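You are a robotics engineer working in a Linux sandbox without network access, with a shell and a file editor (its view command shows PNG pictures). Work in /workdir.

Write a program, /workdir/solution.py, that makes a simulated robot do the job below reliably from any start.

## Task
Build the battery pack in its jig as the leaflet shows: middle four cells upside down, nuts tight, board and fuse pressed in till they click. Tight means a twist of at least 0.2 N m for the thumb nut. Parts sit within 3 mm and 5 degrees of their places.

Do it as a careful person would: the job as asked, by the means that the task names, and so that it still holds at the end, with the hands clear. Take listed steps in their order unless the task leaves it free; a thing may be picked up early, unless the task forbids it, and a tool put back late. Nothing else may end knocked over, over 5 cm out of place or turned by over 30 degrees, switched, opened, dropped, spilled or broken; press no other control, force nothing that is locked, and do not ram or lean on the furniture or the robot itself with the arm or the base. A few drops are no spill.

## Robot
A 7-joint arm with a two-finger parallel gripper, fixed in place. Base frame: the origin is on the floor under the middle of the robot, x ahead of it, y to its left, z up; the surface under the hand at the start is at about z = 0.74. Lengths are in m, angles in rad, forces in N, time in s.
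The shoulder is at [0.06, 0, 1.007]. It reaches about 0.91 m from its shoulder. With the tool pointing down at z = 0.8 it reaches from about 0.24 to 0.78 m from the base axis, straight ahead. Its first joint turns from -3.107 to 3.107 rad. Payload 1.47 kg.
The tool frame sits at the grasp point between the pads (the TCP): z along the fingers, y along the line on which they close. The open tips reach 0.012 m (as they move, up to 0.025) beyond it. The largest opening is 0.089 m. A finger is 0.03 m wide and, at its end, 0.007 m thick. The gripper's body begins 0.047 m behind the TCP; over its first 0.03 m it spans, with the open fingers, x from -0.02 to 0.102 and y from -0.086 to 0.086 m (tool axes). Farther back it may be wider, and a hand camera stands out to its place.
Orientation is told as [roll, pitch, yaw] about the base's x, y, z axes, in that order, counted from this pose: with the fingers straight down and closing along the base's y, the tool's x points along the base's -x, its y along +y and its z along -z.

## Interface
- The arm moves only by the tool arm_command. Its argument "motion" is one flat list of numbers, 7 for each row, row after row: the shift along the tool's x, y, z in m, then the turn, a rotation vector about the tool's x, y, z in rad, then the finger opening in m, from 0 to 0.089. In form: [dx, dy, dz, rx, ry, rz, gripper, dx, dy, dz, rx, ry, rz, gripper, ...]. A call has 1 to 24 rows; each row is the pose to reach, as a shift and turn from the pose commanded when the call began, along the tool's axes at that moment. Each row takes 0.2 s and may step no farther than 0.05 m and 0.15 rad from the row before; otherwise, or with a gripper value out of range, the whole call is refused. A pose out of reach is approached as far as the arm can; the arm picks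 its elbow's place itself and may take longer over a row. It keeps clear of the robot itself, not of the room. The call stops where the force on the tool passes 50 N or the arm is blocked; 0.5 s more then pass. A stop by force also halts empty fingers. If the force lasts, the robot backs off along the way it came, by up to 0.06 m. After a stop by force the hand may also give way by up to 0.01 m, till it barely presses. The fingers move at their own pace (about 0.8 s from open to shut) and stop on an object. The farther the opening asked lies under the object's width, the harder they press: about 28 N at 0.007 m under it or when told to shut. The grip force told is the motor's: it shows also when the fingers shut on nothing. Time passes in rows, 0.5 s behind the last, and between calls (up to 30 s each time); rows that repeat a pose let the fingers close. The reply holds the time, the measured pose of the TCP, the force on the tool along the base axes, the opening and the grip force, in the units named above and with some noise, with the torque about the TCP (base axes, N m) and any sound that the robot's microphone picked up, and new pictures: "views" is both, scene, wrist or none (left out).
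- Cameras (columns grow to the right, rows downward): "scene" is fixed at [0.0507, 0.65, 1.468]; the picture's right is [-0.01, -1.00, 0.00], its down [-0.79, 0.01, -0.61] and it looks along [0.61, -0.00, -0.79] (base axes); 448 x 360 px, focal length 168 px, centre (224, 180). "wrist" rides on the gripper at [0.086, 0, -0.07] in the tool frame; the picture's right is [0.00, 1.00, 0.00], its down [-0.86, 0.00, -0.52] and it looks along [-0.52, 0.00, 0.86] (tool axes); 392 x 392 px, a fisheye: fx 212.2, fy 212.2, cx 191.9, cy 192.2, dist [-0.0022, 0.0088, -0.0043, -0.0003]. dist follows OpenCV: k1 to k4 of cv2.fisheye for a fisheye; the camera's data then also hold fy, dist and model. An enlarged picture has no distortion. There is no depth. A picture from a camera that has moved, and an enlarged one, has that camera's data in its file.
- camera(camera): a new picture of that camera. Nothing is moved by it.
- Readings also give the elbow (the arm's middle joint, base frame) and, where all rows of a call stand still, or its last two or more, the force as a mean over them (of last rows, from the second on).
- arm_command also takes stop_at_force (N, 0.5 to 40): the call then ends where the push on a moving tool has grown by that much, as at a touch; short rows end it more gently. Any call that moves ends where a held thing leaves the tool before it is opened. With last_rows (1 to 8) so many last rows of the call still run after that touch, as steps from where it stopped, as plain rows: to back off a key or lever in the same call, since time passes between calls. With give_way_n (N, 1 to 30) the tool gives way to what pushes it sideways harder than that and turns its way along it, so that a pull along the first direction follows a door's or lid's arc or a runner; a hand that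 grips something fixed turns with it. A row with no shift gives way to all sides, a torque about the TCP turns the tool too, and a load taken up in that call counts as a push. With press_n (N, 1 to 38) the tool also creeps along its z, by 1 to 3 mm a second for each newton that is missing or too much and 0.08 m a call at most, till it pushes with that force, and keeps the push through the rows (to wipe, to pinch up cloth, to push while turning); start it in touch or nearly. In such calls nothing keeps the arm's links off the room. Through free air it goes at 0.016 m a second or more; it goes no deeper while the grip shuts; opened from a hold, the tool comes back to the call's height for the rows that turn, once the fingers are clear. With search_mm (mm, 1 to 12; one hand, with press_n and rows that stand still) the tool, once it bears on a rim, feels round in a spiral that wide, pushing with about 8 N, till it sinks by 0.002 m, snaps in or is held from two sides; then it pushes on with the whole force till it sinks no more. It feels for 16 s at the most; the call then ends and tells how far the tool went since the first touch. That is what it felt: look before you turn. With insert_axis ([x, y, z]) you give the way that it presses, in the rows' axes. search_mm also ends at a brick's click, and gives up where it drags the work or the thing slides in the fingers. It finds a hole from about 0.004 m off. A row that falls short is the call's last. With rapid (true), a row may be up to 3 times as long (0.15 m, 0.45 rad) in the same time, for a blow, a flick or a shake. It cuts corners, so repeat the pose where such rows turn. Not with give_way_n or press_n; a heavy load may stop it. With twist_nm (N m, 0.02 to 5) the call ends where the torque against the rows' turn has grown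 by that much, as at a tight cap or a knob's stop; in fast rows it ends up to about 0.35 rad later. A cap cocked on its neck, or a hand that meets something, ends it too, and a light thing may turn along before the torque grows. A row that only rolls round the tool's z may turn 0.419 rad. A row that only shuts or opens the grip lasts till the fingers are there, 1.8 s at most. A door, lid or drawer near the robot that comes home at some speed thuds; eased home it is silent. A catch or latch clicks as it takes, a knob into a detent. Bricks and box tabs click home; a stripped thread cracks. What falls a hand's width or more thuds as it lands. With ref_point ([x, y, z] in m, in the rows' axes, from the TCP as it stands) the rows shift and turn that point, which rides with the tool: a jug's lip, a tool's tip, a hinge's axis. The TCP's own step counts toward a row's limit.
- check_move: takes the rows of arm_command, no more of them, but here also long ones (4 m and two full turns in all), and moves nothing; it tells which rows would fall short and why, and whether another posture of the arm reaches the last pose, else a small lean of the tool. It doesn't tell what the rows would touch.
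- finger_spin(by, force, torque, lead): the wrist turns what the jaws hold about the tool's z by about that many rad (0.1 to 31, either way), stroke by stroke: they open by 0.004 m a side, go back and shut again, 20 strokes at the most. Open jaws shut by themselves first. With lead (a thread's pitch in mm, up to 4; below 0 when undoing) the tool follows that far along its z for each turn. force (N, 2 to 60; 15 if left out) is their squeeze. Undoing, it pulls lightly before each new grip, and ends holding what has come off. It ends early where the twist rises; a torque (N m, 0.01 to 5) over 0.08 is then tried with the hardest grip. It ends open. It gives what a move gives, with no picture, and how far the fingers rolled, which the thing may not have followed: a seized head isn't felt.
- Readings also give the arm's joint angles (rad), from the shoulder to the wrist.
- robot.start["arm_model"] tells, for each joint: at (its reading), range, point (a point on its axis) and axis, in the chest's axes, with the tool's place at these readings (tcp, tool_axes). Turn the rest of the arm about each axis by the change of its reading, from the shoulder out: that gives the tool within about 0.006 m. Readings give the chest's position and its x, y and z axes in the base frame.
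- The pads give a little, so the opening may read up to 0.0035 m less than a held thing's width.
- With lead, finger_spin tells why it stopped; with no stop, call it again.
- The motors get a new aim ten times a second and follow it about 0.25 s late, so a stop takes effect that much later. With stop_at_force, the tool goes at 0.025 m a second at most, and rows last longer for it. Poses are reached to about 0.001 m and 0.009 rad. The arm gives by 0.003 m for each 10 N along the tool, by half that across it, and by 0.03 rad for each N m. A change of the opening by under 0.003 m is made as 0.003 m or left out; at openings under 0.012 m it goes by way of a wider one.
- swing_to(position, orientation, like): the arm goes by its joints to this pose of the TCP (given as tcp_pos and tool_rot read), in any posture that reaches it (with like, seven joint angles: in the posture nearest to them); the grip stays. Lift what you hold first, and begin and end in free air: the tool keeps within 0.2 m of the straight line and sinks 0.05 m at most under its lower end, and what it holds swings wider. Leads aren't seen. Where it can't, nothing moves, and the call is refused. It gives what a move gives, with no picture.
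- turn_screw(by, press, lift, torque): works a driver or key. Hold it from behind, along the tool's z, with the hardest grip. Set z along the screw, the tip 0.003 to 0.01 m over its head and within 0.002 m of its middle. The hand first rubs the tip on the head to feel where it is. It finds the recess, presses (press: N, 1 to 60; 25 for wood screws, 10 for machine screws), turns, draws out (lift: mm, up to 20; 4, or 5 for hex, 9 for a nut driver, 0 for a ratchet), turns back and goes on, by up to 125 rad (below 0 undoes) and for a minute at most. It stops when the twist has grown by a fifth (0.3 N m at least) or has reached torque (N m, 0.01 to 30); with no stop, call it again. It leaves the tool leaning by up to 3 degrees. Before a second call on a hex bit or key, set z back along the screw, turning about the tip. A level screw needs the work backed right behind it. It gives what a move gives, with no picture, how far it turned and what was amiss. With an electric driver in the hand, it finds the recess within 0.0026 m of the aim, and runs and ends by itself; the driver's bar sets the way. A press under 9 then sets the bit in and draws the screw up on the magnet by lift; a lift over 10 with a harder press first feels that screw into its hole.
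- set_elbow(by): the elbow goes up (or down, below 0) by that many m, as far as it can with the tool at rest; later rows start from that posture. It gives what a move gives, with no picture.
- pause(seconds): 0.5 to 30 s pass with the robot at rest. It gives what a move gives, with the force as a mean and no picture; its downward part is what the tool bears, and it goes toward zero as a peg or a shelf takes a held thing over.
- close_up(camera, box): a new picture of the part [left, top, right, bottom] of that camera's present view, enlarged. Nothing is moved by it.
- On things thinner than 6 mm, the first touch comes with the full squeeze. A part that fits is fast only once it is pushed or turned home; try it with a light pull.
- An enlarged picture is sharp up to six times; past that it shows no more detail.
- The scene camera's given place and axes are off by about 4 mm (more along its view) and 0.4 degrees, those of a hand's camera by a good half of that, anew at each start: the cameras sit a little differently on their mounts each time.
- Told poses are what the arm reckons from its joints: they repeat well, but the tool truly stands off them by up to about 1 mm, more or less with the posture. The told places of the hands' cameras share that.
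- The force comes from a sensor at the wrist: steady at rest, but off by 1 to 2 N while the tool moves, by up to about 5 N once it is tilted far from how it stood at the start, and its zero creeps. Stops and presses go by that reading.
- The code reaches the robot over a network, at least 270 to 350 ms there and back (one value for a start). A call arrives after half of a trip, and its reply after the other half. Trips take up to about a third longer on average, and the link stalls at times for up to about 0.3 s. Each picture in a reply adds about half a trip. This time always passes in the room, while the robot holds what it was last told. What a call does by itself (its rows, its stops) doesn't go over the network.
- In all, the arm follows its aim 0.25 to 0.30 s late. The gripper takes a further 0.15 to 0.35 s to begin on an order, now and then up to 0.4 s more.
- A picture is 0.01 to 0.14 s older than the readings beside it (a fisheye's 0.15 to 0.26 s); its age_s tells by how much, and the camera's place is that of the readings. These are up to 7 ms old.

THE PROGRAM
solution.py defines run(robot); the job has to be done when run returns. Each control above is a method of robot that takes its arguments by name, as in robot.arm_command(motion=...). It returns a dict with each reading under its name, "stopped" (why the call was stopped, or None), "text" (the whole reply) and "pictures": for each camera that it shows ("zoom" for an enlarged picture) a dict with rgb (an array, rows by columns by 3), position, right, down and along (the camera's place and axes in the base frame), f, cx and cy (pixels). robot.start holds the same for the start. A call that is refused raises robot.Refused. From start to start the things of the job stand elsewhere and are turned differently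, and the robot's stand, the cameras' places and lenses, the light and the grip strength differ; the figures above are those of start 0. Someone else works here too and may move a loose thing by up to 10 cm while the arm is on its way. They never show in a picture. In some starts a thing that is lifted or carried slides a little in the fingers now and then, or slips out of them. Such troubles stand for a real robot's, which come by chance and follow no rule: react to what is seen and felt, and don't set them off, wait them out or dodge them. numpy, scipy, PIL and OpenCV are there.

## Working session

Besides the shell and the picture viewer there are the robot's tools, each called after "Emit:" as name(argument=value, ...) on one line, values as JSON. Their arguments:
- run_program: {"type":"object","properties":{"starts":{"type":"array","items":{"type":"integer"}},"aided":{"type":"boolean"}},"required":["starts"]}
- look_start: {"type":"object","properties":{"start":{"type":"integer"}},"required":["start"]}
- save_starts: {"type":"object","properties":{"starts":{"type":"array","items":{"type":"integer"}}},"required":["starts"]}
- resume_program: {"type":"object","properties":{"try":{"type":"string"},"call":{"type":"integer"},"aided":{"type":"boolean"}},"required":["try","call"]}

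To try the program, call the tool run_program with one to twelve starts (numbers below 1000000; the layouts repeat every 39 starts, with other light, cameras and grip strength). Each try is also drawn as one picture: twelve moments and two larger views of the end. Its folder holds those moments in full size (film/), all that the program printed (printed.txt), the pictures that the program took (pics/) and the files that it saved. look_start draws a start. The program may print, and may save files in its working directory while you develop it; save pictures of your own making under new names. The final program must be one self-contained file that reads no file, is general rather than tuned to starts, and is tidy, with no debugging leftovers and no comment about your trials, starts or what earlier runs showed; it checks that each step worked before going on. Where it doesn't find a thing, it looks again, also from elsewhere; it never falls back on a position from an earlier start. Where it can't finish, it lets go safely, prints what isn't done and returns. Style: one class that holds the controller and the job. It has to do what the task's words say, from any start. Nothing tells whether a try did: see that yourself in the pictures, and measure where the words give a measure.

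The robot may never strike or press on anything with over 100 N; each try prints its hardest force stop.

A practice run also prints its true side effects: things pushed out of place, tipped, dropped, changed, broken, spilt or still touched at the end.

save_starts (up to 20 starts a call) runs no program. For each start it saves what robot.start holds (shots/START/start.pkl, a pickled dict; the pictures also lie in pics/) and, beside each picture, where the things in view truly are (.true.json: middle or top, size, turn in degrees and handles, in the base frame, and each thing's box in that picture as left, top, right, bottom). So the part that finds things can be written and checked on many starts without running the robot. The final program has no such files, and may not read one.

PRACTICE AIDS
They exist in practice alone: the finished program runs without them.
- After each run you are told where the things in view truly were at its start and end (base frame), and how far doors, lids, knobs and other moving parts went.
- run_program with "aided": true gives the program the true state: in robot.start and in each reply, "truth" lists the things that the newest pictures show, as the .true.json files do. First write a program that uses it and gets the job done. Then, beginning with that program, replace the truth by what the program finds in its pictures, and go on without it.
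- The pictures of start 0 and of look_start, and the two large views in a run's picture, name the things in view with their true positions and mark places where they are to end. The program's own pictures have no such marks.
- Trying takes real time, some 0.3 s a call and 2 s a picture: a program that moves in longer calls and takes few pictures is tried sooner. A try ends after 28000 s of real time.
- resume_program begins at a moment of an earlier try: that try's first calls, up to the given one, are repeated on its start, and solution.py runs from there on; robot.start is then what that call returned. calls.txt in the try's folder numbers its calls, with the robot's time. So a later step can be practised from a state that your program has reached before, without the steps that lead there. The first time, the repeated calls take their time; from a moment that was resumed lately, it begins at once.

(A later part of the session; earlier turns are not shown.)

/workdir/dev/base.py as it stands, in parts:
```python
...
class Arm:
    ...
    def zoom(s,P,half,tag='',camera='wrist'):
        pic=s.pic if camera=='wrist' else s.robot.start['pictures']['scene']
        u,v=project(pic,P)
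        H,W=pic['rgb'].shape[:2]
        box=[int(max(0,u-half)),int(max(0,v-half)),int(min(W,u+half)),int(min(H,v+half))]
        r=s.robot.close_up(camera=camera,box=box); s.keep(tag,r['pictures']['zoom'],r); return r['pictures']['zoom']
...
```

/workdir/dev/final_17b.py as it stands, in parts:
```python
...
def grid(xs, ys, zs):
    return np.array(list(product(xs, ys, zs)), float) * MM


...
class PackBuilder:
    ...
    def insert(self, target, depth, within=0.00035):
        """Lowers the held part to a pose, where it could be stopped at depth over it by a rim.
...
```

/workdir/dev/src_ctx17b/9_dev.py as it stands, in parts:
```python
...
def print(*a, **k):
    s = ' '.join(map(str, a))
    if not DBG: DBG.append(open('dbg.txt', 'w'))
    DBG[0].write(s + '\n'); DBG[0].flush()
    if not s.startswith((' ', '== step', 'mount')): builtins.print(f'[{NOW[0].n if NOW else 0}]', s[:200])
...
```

Emit:
run_program(starts=[246,247,248,249,250,251,252,253,254,255])

```text
start 246: the program ran to its end; ended at 1743 s after 739 calls; force stops 0; side effects: none; picture: runs/073_start246/film.png
truly, at the start (base frame, m): round cell middle [0.186, 0.641, 0.779], turned -132.0 degrees; round cell middle [0.206, 0.604, 0.779], turned -85.0 degrees; round cell middle [0.226, 0.567, 0.779], turned -38.0 degrees; round cell middle [0.246, 0.53, 0.779], turned -131.0 degrees; round cell middle [0.223, 0.661, 0.779], turned -84.0 degrees; round cell middle [0.243, 0.624, 0.779], turned -37.0 degrees; round cell middle [0.263, 0.587, 0.779], turned -130.0 degrees; round cell middle [0.282, 0.55, 0.779], turned -83.0 degrees; round cell middle [0.26, 0.68, 0.779], turned -36.0 degrees; round cell middle [0.28, 0.644, 0.779], turned -129.0 degrees; round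 cell middle [0.299, 0.607, 0.779], turned -82.0 degrees; round cell middle [0.319, 0.57, 0.779], turned -35.0 degrees; upper cell holder middle [0.612, -0.006, 0.747], turned 143.0 degrees; long copper strip middle [0.37, 0.309, 0.75], turned -10.0 degrees; short copper strip middle [0.501, 0.465, 0.75], turned 114.0 degrees; clamp lid middle [0.596, 0.141, 0.76], turned -43.0 degrees
truly, at the end (base frame, m): upper cell holder middle [0.467, 0.382, 0.819], turned -45.0 degrees; long copper strip middle [0.449, 0.4, 0.834], turned 135.0 degrees; short copper strip middle [0.503, 0.346, 0.834], turned -45.0 degrees; clamp lid middle [0.467, 0.381, 0.829], turned -45.0 degrees; thumb nut middle [0.4, 0.45, 0.839], turned 6.0 degrees; thumb nut middle [0.535, 0.314, 0.839], turned -82.0 degrees; fused circuit board middle [0.476, 0.372, 0.841], turned -45.0 degrees; flat fuse middle [0.487, 0.361, 0.849], turned -45.0 degrees; lower cell holder middle [0.467, 0.382, 0.794], turned -45.0 degrees; leaflet middle [0.571, 0.617, 0.873], turned -49.0 degrees; lid rest middle [0.618, 0.121, 0.749], turned -43.0 degrees; twelve-well cell stand middle [0.253, 0.605, 0.751], turned -62.0 degrees
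fuse: the fuse doesn't look like one from near by
The pack is built.

start 247: the program ran to its end; ended at 1951 s after 869 calls; force stops 0; side effects: none; picture: runs/073_start247/film.png
truly, at the start (base frame, m): round cell middle [0.154, 0.683, 0.779], turned -123.0 degrees; round cell middle [0.179, 0.649, 0.779], turned -76.0 degrees; round cell middle [0.205, 0.615, 0.779], turned -29.0 degrees; round cell middle [0.23, 0.582, 0.779], turned -122.0 degrees; round cell middle [0.188, 0.708, 0.779], turned -75.0 degrees; round cell middle [0.213, 0.674, 0.779], turned -28.0 degrees; round cell middle [0.238, 0.641, 0.779], turned -121.0 degrees; round cell middle [0.263, 0.607, 0.779], turned -74.0 degrees; round cell middle [0.222, 0.733, 0.779], turned -27.0 degrees; round cell middle [0.247, 0.699, 0.779], turned -120.0 degrees; round cell middle [0.272, 0.666, 0.779], turned -73.0 degrees; round cell middle [0.297, 0.632, 0.779], turned -26.0 degrees; upper cell holder middle [0.744, -0.006, 0.747], turned -132.0 degrees; long copper strip middle [0.333, 0.366, 0.75], turned 72.0 degrees; short copper strip middle [0.493, 0.467, 0.75], turned 90.0 degrees; clamp lid middle [0.642, 0.244, 0.76], turned -40.0 degrees
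truly, at the end (base frame, m): upper cell holder middle [0.432, 0.417, 0.819], turned -45.0 degrees; long copper strip middle [0.413, 0.436, 0.834], turned -45.0 degrees; short copper strip middle [0.468, 0.382, 0.834], turned -45.0 degrees; clamp lid middle [0.432, 0.417, 0.829], turned -45.0 degrees; thumb nut middle [0.364, 0.486, 0.839], turned 16.0 degrees; thumb nut middle [0.5, 0.35, 0.839], turned 148.0 degrees; fused circuit board middle [0.44, 0.408, 0.841], turned -45.0 degrees; flat fuse middle [0.452, 0.397, 0.85], turned -45.0 degrees; lower cell holder middle [0.432, 0.418, 0.794], turned -45.0 degrees; leaflet middle [0.548, 0.657, 0.873], turned -41.0 degrees; lid rest middle [0.665, 0.225, 0.749], turned -40.0 degrees; twelve-well cell stand middle [0.226, 0.657, 0.751], turned -53.0 degrees
making room: the short copper strip slipped out of the fingers
making room: the short copper strip slipped out of the fingers
making room: the short copper strip slipped out of the fingers
upper cell holder: the upper cell holder slipped out of the fingers
upper cell holder: the upper cell holder slipped out of the fingers
circuit board: the circuit board slipped out of the fingers
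fuse: the fuse slipped out of the fingers
The pack is built.

start 248: the program ran to its end; ended at 1833 s after 825 calls; force stops 0; side effects: none; picture: runs/073_start248/film.png
truly, at the start (base frame, m): round cell middle [0.065, 0.616, 0.779], turned -113.0 degrees; round cell middle [0.095, 0.588, 0.779], turned -66.0 degrees; round cell middle [0.126, 0.559, 0.779], turned -19.0 degrees; round cell middle [0.157, 0.53, 0.779], turned -112.0 degrees; round cell middle [0.093, 0.647, 0.779], turned -65.0 degrees; round cell middle [0.124, 0.618, 0.779], turned -18.0 degrees; round cell middle [0.155, 0.59, 0.779], turned -111.0 degrees; round cell middle [0.185, 0.561, 0.779], turned -64.0 degrees; round cell middle [0.233, 0.676, 0.775], turned -139.0 degrees; round cell middle [0.153, 0.649, 0.779], turned -110.0 degrees; round cell middle [0.183, 0.62, 0.779], turned -63.0 degrees; round cell middle [0.293, 0.566, 0.775], turned 49.0 degrees; upper cell holder middle [0.455, 0.05, 0.747], turned -45.0 degrees; long copper strip middle [0.261, 0.379, 0.75], turned -139.0 degrees; short copper strip middle [0.364, 0.29, 0.75], turned -62.0 degrees; clamp lid middle [0.564, 0.151, 0.76], turned -37.0 degrees
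truly, at the end (base frame, m): upper cell holder middle [0.361, 0.417, 0.819], turned -45.0 degrees; long copper strip middle [0.343, 0.435, 0.834], turned 135.0 degrees; short copper strip middle [0.397, 0.381, 0.834], turned -45.0 degrees; clamp lid middle [0.361, 0.417, 0.829], turned -45.0 degrees; thumb nut middle [0.429, 0.349, 0.839], turned -112.0 degrees; thumb nut middle [0.293, 0.485, 0.839], turned 117.0 degrees; fused circuit board middle [0.37, 0.408, 0.841], turned -45.0 degrees; flat fuse middle [0.381, 0.397, 0.849], turned -45.0 degrees; lower cell holder middle [0.361, 0.417, 0.794], turned -45.0 degrees; leaflet middle [0.587, 0.569, 0.873], turned -37.0 degrees; lid rest middle [0.588, 0.133, 0.749], turned -37.0 degrees; twelve-well cell stand middle [0.139, 0.604, 0.751], turned -43.0 degrees
cell 2: the cell slipped out of the fingers
cell 6: the lying cell slipped out of the fingers
second nut: the fingers didn't close on the thumb nut
second nut: the fingers didn't get down to the thumb nut
The pack is built.

start 249: the program ran to its end; ended at 1535 s after 645 calls; force stops 0; side effects: none; picture: runs/073_start249/film.png
truly, at the start (base frame, m): round cell middle [0.157, 0.631, 0.779], turned -143.0 degrees; round cell middle [0.17, 0.591, 0.779], turned -96.0 degrees; round cell middle [0.182, 0.551, 0.779], turned -49.0 degrees; round cell middle [0.255, 0.321, 0.775], turned -80.0 degrees; round cell middle [0.198, 0.643, 0.779], turned -95.0 degrees; round cell middle [0.21, 0.603, 0.779], turned -48.0 degrees; round cell middle [0.222, 0.563, 0.779], turned -141.0 degrees; round cell middle [0.234, 0.523, 0.779], turned -94.0 degrees; round cell middle [0.317, 0.702, 0.775], turned 113.0 degrees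; round cell middle [0.25, 0.615, 0.779], turned -140.0 degrees; round cell middle [0.262, 0.575, 0.779], turned -93.0 degrees; round cell middle [0.327, 0.49, 0.775], turned -56.0 degrees; upper cell holder middle [0.588, 0.045, 0.747], turned -54.0 degrees; long copper strip middle [0.38, 0.3, 0.75], turned 166.0 degrees; short copper strip middle [0.529, 0.223, 0.75], turned -132.0 degrees; clamp lid middle [0.665, 0.103, 0.76], turned -44.0 degrees
truly, at the end (base frame, m): upper cell holder middle [0.467, 0.382, 0.819], turned -45.0 degrees; long copper strip middle [0.449, 0.401, 0.834], turned -45.0 degrees; short copper strip middle [0.503, 0.347, 0.834], turned 135.0 degrees; clamp lid middle [0.468, 0.382, 0.829], turned -45.0 degrees; thumb nut middle [0.535, 0.314, 0.839], turned -117.0 degrees; thumb nut middle [0.399, 0.45, 0.839], turned 15.0 degrees; fused circuit board middle [0.476, 0.373, 0.841], turned -45.0 degrees; flat fuse middle [0.488, 0.362, 0.851], turned -45.0 degrees; lower cell holder middle [0.467, 0.382, 0.794], turned -45.0 degrees; leaflet middle [0.625, 0.572, 0.873], turned -59.0 degrees; lid rest middle [0.686, 0.082, 0.749], turned -44.0 degrees; twelve-well cell stand middle [0.216, 0.583, 0.751], turned -73.0 degrees
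upper cell holder: the upper cell holder doesn't look like one from near by
The pack is built.

start 250: the program ran to its end; ended at 1571 s after 680 calls; force stops 0; side effects: none; picture: runs/073_start250/film.png
truly, at the start (base frame, m): round cell middle [0.135, 0.652, 0.779], turned -125.0 degrees; round cell middle [0.159, 0.617, 0.779], turned -78.0 degrees; round cell middle [0.183, 0.583, 0.779], turned -31.0 degrees; round cell middle [0.208, 0.549, 0.779], turned -124.0 degrees; round cell middle [0.169, 0.676, 0.779], turned -77.0 degrees; round cell middle [0.193, 0.642, 0.779], turned -30.0 degrees; round cell middle [0.218, 0.607, 0.779], turned -123.0 degrees; round cell middle [0.242, 0.573, 0.779], turned -76.0 degrees; round cell middle [0.296, 0.785, 0.775], turned -61.0 degrees; round cell middle [0.228, 0.666, 0.779], turned -122.0 degrees; round cell middle [0.252, 0.631, 0.779], turned -75.0 degrees; round cell middle [0.276, 0.597, 0.779], turned -28.0 degrees; upper cell holder middle [0.51, 0.092, 0.747], turned -50.0 degrees; long copper strip middle [0.323, 0.406, 0.75], turned 140.0 degrees; short copper strip middle [0.349, 0.253, 0.75], turned 81.0 degrees; clamp lid middle [0.552, 0.184, 0.76], turned -45.0 degrees
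truly, at the end (base frame, m): upper cell holder middle [0.432, 0.418, 0.819], turned -45.0 degrees; long copper strip middle [0.414, 0.435, 0.834], turned -45.0 degrees; short copper strip middle [0.468, 0.382, 0.834], turned -45.0 degrees; clamp lid middle [0.432, 0.418, 0.829], turned -45.0 degrees; thumb nut middle [0.364, 0.485, 0.839], turned 65.0 degrees; thumb nut middle [0.5, 0.349, 0.839], turned -57.0 degrees; fused circuit board middle [0.441, 0.409, 0.841], turned -45.0 degrees; flat fuse middle [0.452, 0.397, 0.85], turned -45.0 degrees; lower cell holder middle [0.432, 0.417, 0.794], turned -45.0 degrees; leaflet middle [0.582, 0.657, 0.873], turned -39.0 degrees; lid rest middle [0.574, 0.162, 0.749], turned -45.0 degrees; twelve-well cell stand middle [0.206, 0.624, 0.751], turned -55.0 degrees
upper cell holder: the upper cell holder doesn't look like one from near by
The pack is built.

start 251: the program ran to its end; ended at 1543 s after 668 calls; force stops 0; side effects: none; picture: runs/073_start251/film.png
truly, at the start (base frame, m): round cell middle [0.117, 0.589, 0.779], turned -137.0 degrees; round cell middle [0.133, 0.55, 0.779], turned -90.0 degrees; round cell middle [0.149, 0.511, 0.779], turned -43.0 degrees; round cell middle [0.165, 0.472, 0.779], turned -136.0 degrees; round cell middle [0.156, 0.605, 0.779], turned -89.0 degrees; round cell middle [0.172, 0.566, 0.779], turned -42.0 degrees; round cell middle [0.188, 0.527, 0.779], turned -135.0 degrees; round cell middle [0.204, 0.488, 0.779], turned -88.0 degrees; round cell middle [0.194, 0.621, 0.779], turned -41.0 degrees; round cell middle [0.21, 0.582, 0.779], turned -134.0 degrees; round cell middle [0.227, 0.543, 0.779], turned -87.0 degrees; round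 cell middle [0.243, 0.504, 0.779], turned -40.0 degrees; upper cell holder middle [0.454, 0.118, 0.747], turned -50.0 degrees; long copper strip middle [0.264, 0.38, 0.75], turned -26.0 degrees; short copper strip middle [0.369, 0.274, 0.75], turned -20.0 degrees; clamp lid middle [0.55, 0.178, 0.76], turned -46.0 degrees
truly, at the end (base frame, m): upper cell holder middle [0.397, 0.382, 0.819], turned -45.0 degrees; long copper strip middle [0.379, 0.4, 0.834], turned 135.0 degrees; short copper strip middle [0.432, 0.346, 0.834], turned -45.0 degrees; clamp lid middle [0.396, 0.382, 0.829], turned -45.0 degrees; thumb nut middle [0.329, 0.45, 0.839], turned -7.0 degrees; thumb nut middle [0.464, 0.314, 0.839], turned -16.0 degrees; fused circuit board middle [0.405, 0.374, 0.841], turned -45.0 degrees; flat fuse middle [0.416, 0.362, 0.85], turned -45.0 degrees; lower cell holder middle [0.396, 0.382, 0.794], turned -45.0 degrees; leaflet middle [0.612, 0.533, 0.873], turned -32.0 degrees; lid rest middle [0.571, 0.157, 0.749], turned -46.0 degrees; twelve-well cell stand middle [0.18, 0.546, 0.751], turned -67.0 degrees
The pack is built.

start 252: the program ran to its end; ended at 1611 s after 699 calls; force stops 0; side effects: none; picture: runs/073_start252/film.png
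truly, at the start (base frame, m): round cell middle [0.073, 0.565, 0.779], turned -115.0 degrees; round cell middle [0.103, 0.535, 0.779], turned -68.0 degrees; round cell middle [0.133, 0.506, 0.779], turned -21.0 degrees; round cell middle [0.163, 0.476, 0.779], turned -114.0 degrees; round cell middle [0.103, 0.595, 0.779], turned -67.0 degrees; round cell middle [0.132, 0.565, 0.779], turned -20.0 degrees; round cell middle [0.162, 0.536, 0.779], turned -113.0 degrees; round cell middle [0.192, 0.506, 0.779], turned -66.0 degrees; round cell middle [0.259, 0.804, 0.775], turned -71.0 degrees; round cell middle [0.162, 0.595, 0.779], turned -112.0 degrees; round cell middle [0.192, 0.566, 0.779], turned -65.0 degrees; round cell middle [0.222, 0.536, 0.779], turned -18.0 degrees; upper cell holder middle [0.358, 0.159, 0.747], turned 141.0 degrees; long copper strip middle [0.21, 0.356, 0.75], turned 25.0 degrees; short copper strip middle [0.572, 0.319, 0.75], turned -57.0 degrees; clamp lid middle [0.408, 0.243, 0.76], turned -43.0 degrees
truly, at the end (base frame, m): upper cell holder middle [0.361, 0.417, 0.819], turned -45.0 degrees; long copper strip middle [0.343, 0.435, 0.834], turned 135.0 degrees; short copper strip middle [0.396, 0.382, 0.834], turned -45.0 degrees; clamp lid middle [0.361, 0.417, 0.829], turned -45.0 degrees; thumb nut middle [0.293, 0.485, 0.839], turned 32.0 degrees; thumb nut middle [0.429, 0.349, 0.839], turned 15.0 degrees; fused circuit board middle [0.37, 0.408, 0.841], turned -45.0 degrees; flat fuse middle [0.381, 0.397, 0.849], turned -45.0 degrees; lower cell holder middle [0.361, 0.417, 0.794], turned -45.0 degrees; lid rest middle [0.43, 0.223, 0.749], turned -43.0 degrees; leaflet middle [0.495, 0.61, 0.873], turned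 -44.0 degrees; twelve-well cell stand middle [0.147, 0.55, 0.751], turned -45.0 degrees
short strip: the fingers didn't close on the short copper strip
The pack is built.

start 253: the program ran to its end; ended at 1826 s after 822 calls; force stops 0; side effects: none; picture: runs/073_start253/film.png
truly, at the start (base frame, m): round cell middle [0.592, 0.309, 0.779], turned -168.0 degrees; round cell middle [0.586, 0.267, 0.779], turned -121.0 degrees; round cell middle [0.58, 0.225, 0.779], turned -74.0 degrees; round cell middle [0.574, 0.184, 0.779], turned -167.0 degrees; round cell middle [0.634, 0.303, 0.779], turned -120.0 degrees; round cell middle [0.628, 0.261, 0.779], turned -73.0 degrees; round cell middle [0.622, 0.219, 0.779], turned -166.0 degrees; round cell middle [0.616, 0.178, 0.779], turned -119.0 degrees; round cell middle [0.835, 0.239, 0.775], turned 161.0 degrees; round cell middle [0.669, 0.255, 0.779], turned -165.0 degrees; round cell middle [0.663, 0.213, 0.779], turned -118.0 degrees; round cell middle [0.657, 0.172, 0.779], turned -71.0 degrees; upper cell holder middle [0.494, -0.454, 0.747], turned 86.0 degrees; long copper strip middle [0.735, 0.065, 0.75], turned 103.0 degrees; short copper strip middle [0.532, -0.134, 0.75], turned 130.0 degrees; clamp lid middle [0.6, -0.35, 0.76], turned -90.0 degrees
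truly, at the end (base frame, m): upper cell holder middle [0.651, -0.06, 0.819], turned -90.0 degrees; long copper strip middle [0.651, -0.035, 0.834], turned 90.0 degrees; short copper strip middle [0.651, -0.111, 0.834], turned 90.0 degrees; clamp lid middle [0.65, -0.06, 0.829], turned -90.0 degrees; thumb nut middle [0.65, 0.036, 0.839], turned 29.0 degrees; thumb nut middle [0.651, -0.156, 0.839], turned -169.0 degrees; fused circuit board middle [0.65, -0.072, 0.841], turned -90.0 degrees; flat fuse middle [0.65, -0.088, 0.849], turned -90.0 degrees; lower cell holder middle [0.651, -0.06, 0.794], turned -90.0 degrees; leaflet middle [0.898, -0.06, 0.873], turned -90.0 degrees; lid rest middle [0.6, -0.38, 0.749], turned -90.0 degrees; twelve-well cell stand middle [0.625, 0.24, 0.751], turned -98.0 degrees
cell 5: the lying cell has turned in the fingers
cell 8: the lying cell has turned in the fingers
The pack is built.

start 254: the program ran to its end; ended at 1788 s after 792 calls; force stops 0; side effects: none; picture: runs/073_start254/film.png
truly, at the start (base frame, m): round cell middle [0.074, 0.611, 0.779], turned -85.0 degrees; round cell middle [0.115, 0.6, 0.779], turned -38.0 degrees; round cell middle [0.155, 0.589, 0.779], turned 9.0 degrees; round cell middle [0.196, 0.578, 0.779], turned -84.0 degrees; round cell middle [0.085, 0.652, 0.779], turned -37.0 degrees; round cell middle [0.126, 0.641, 0.779], turned 10.0 degrees; round cell middle [0.166, 0.629, 0.779], turned -83.0 degrees; round cell middle [0.207, 0.618, 0.779], turned -36.0 degrees; round cell middle [0.097, 0.692, 0.779], turned 11.0 degrees; round cell middle [0.137, 0.681, 0.779], turned -82.0 degrees; round cell middle [0.177, 0.67, 0.779], turned -35.0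 degrees; round cell middle [0.38, 0.508, 0.775], turned -63.0 degrees; upper cell holder middle [0.448, 0.039, 0.747], turned -47.0 degrees; long copper strip middle [0.215, 0.418, 0.75], turned 148.0 degrees; short copper strip middle [0.284, 0.314, 0.75], turned -14.0 degrees; clamp lid middle [0.443, 0.174, 0.76], turned -48.0 degrees
truly, at the end (base frame, m): upper cell holder middle [0.36, 0.418, 0.819], turned -45.0 degrees; long copper strip middle [0.343, 0.435, 0.834], turned -45.0 degrees; short copper strip middle [0.396, 0.382, 0.834], turned -46.0 degrees; clamp lid middle [0.361, 0.417, 0.829], turned -45.0 degrees; thumb nut middle [0.293, 0.486, 0.839], turned 14.0 degrees; thumb nut middle [0.429, 0.35, 0.839], turned -53.0 degrees; fused circuit board middle [0.37, 0.408, 0.841], turned -45.0 degrees; flat fuse middle [0.381, 0.397, 0.849], turned -45.0 degrees; lower cell holder middle [0.361, 0.418, 0.794], turned -45.0 degrees; leaflet middle [0.585, 0.575, 0.873], turned -50.0 degrees; lid rest middle [0.463, 0.152, 0.749], turned -48.0 degrees; twelve-well cell stand middle [0.146, 0.635, 0.751], turned -15.0 degrees
cell 1: the lying cell doesn't look like one from near by
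cell 8: the lying cell slipped out of the fingers
The pack is built.

start 255: the program ran to its end; ended at 1675 s after 688 calls; force stops 0; side effects: none; picture: runs/073_start255/film.png
truly, at the start (base frame, m): round cell middle [0.212, 0.57, 0.779], turned -112.0 degrees; round cell middle [0.243, 0.541, 0.779], turned -65.0 degrees; round cell middle [0.274, 0.513, 0.779], turned -18.0 degrees; round cell middle [0.305, 0.485, 0.779], turned -111.0 degrees; round cell middle [0.24, 0.601, 0.779], turned -64.0 degrees; round cell middle [0.271, 0.572, 0.779], turned -17.0 degrees; round cell middle [0.302, 0.544, 0.779], turned -110.0 degrees; round cell middle [0.333, 0.516, 0.779], turned -63.0 degrees; round cell middle [0.499, 0.662, 0.775], turned -118.0 degrees; round cell middle [0.299, 0.604, 0.779], turned -109.0 degrees; round cell middle [0.33, 0.575, 0.779], turned -62.0 degrees; round cell middle [0.361, 0.547, 0.779], turned -15.0 degrees; upper cell holder middle [0.64, 0.045, 0.747], turned -48.0 degrees; long copper strip middle [0.449, 0.325, 0.75], turned -136.0 degrees; short copper strip middle [0.552, 0.194, 0.75], turned 120.0 degrees; clamp lid middle [0.737, 0.106, 0.76], turned -45.0 degrees
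truly, at the end (base frame, m): upper cell holder middle [0.538, 0.381, 0.819], turned -45.0 degrees; long copper strip middle [0.52, 0.4, 0.834], turned 135.0 degrees; short copper strip middle [0.573, 0.346, 0.834], turned 135.0 degrees; clamp lid middle [0.538, 0.381, 0.829], turned -45.0 degrees; thumb nut middle [0.605, 0.314, 0.839], turned -35.0 degrees; thumb nut middle [0.47, 0.45, 0.839], turned 139.0 degrees; fused circuit board middle [0.547, 0.372, 0.841], turned -45.0 degrees; flat fuse middle [0.558, 0.361, 0.849], turned -45.0 degrees; lower cell holder middle [0.538, 0.382, 0.794], turned -45.0 degrees; leaflet middle [0.766, 0.559, 0.873], turned -45.0 degrees; lid rest middle [0.758, 0.085, 0.749], turned -45.0 degrees; twelve-well cell stand middle [0.287, 0.558, 0.751], turned -42.0 degrees
The pack is built.
```

```bash
cd /workdir; cmp solution.py dev/final_17b.py && cmp solution.py runs/073_start249/solution.py && echo "solution.py is the version that ran"; grep -nE "open\(|pickle|truth|DBG|imread|np\.load" solution.py; cat runs/073_start*/printed.txt | grep -c "slipped out"; grep -l "slipped out" runs/073_start*/printed.txt; tail -n 22 runs/073_start249/calls.txt | awk '{printf "%s:%s:%s ", $1,$2,$4}'; echo; tail -n 22 runs/073_start251/calls.txt | awk '{printf "%s:%s:%s ", $1,$2,$4}'; python3 - <<'EOF'
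import sys,glob,cv2
sys.path.insert(0,'/workdir/dev')
from show import grid
ims=[];lab=[]
for s in range(246,256):
    ims.append(cv2.resize(cv2.imread(sorted(glob.glob('/workdir/runs/073_start%d/pics/*zoom.png'%s),key=lambda f:int(f.split('/')[-1].split('_')[0]))[-1]),(392,392))[...,::-1]); lab.append(s)
grid(ims,'/workdir/pics/b.png',4,1.0,lab)
EOF
```

```text
solution.py is the version that ran
10
runs/073_start247/printed.txt
runs/073_start248/printed.txt
runs/073_start254/printed.txt
622:1509.3:arm_command 623:1510.7:pause 624:1511.1:close_up 625:1512.6:pause 626:1513.0:close_up 627:1515.3:arm_command 628:1517.4:arm_command 629:1518.5:arm_command 630:1519.6:arm_command 631:1520.7:arm_command 632:1521.8:arm_command 633:1522.9:arm_command 634:1524.0:arm_command 635:1525.9:arm_command 636:1527.2:arm_command 637:1528.3:arm_command 638:1529.6:arm_command 639:1531.0:pause 640:1531.3:close_up 641:1532.9:pause 642:1533.2:close_up 643:1534.9:arm_command 
645:1520.1:arm_command 646:1521.1:arm_command 647:1522.1:arm_command 648:1523.2:arm_command 649:1524.2:arm_command 650:1525.2:arm_command 651:1526.2:arm_command 652:1527.3:arm_command 653:1528.3:arm_command 654:1529.3:arm_command 655:1530.4:arm_command 656:1531.4:arm_command 657:1532.4:arm_command 658:1534.3:arm_command 659:1535.7:arm_command 660:1536.7:arm_command 661:1537.9:arm_command 662:1539.2:pause 663:1539.5:close_up 664:1540.9:pause 665:1541.2:close_up 666:1542.8:arm_command 
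```

View /workdir/pics/b.png

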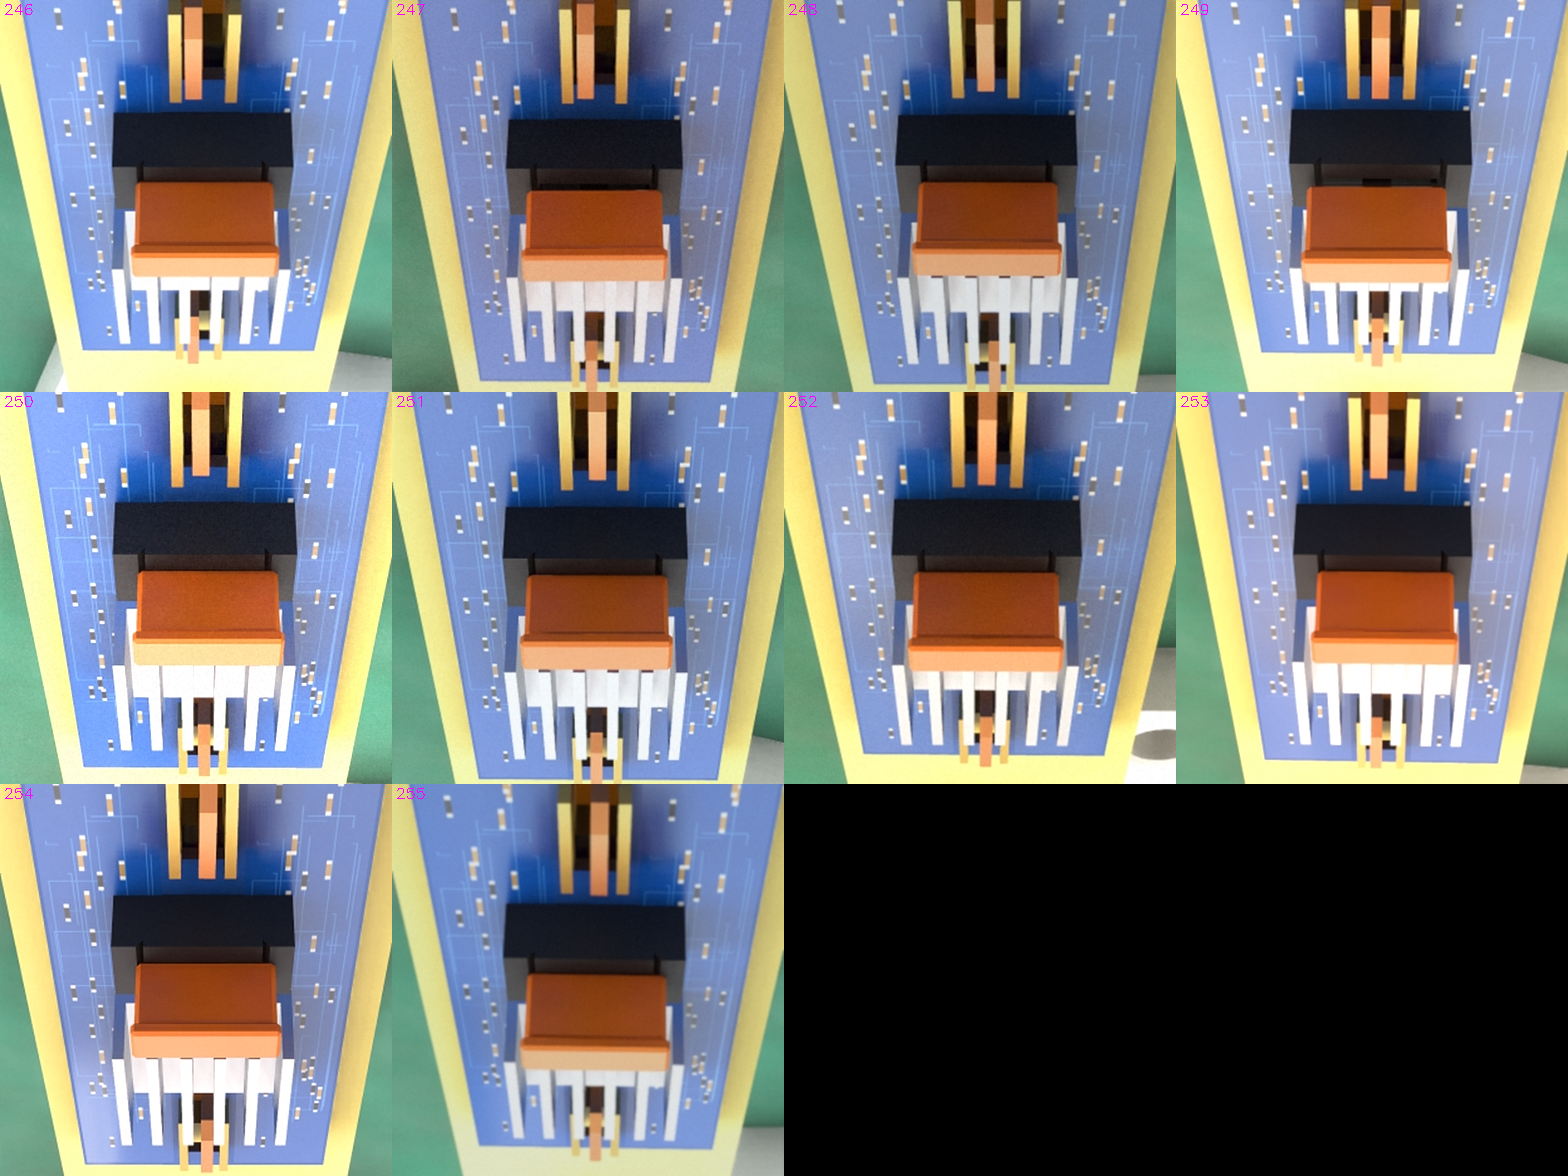

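```bash
cd /workdir && cmp solution.py dev/final_17b.py && echo identical && python3 -c "import ast;t=ast.parse(open('solution.py').read());print([n.name for n in t.body if isinstance(n,ast.ClassDef)], 'run' in [n.name for n in t.body if isinstance(n,ast.FunctionDef)])"
```

```text
identical
['PackBuilder'] True
```

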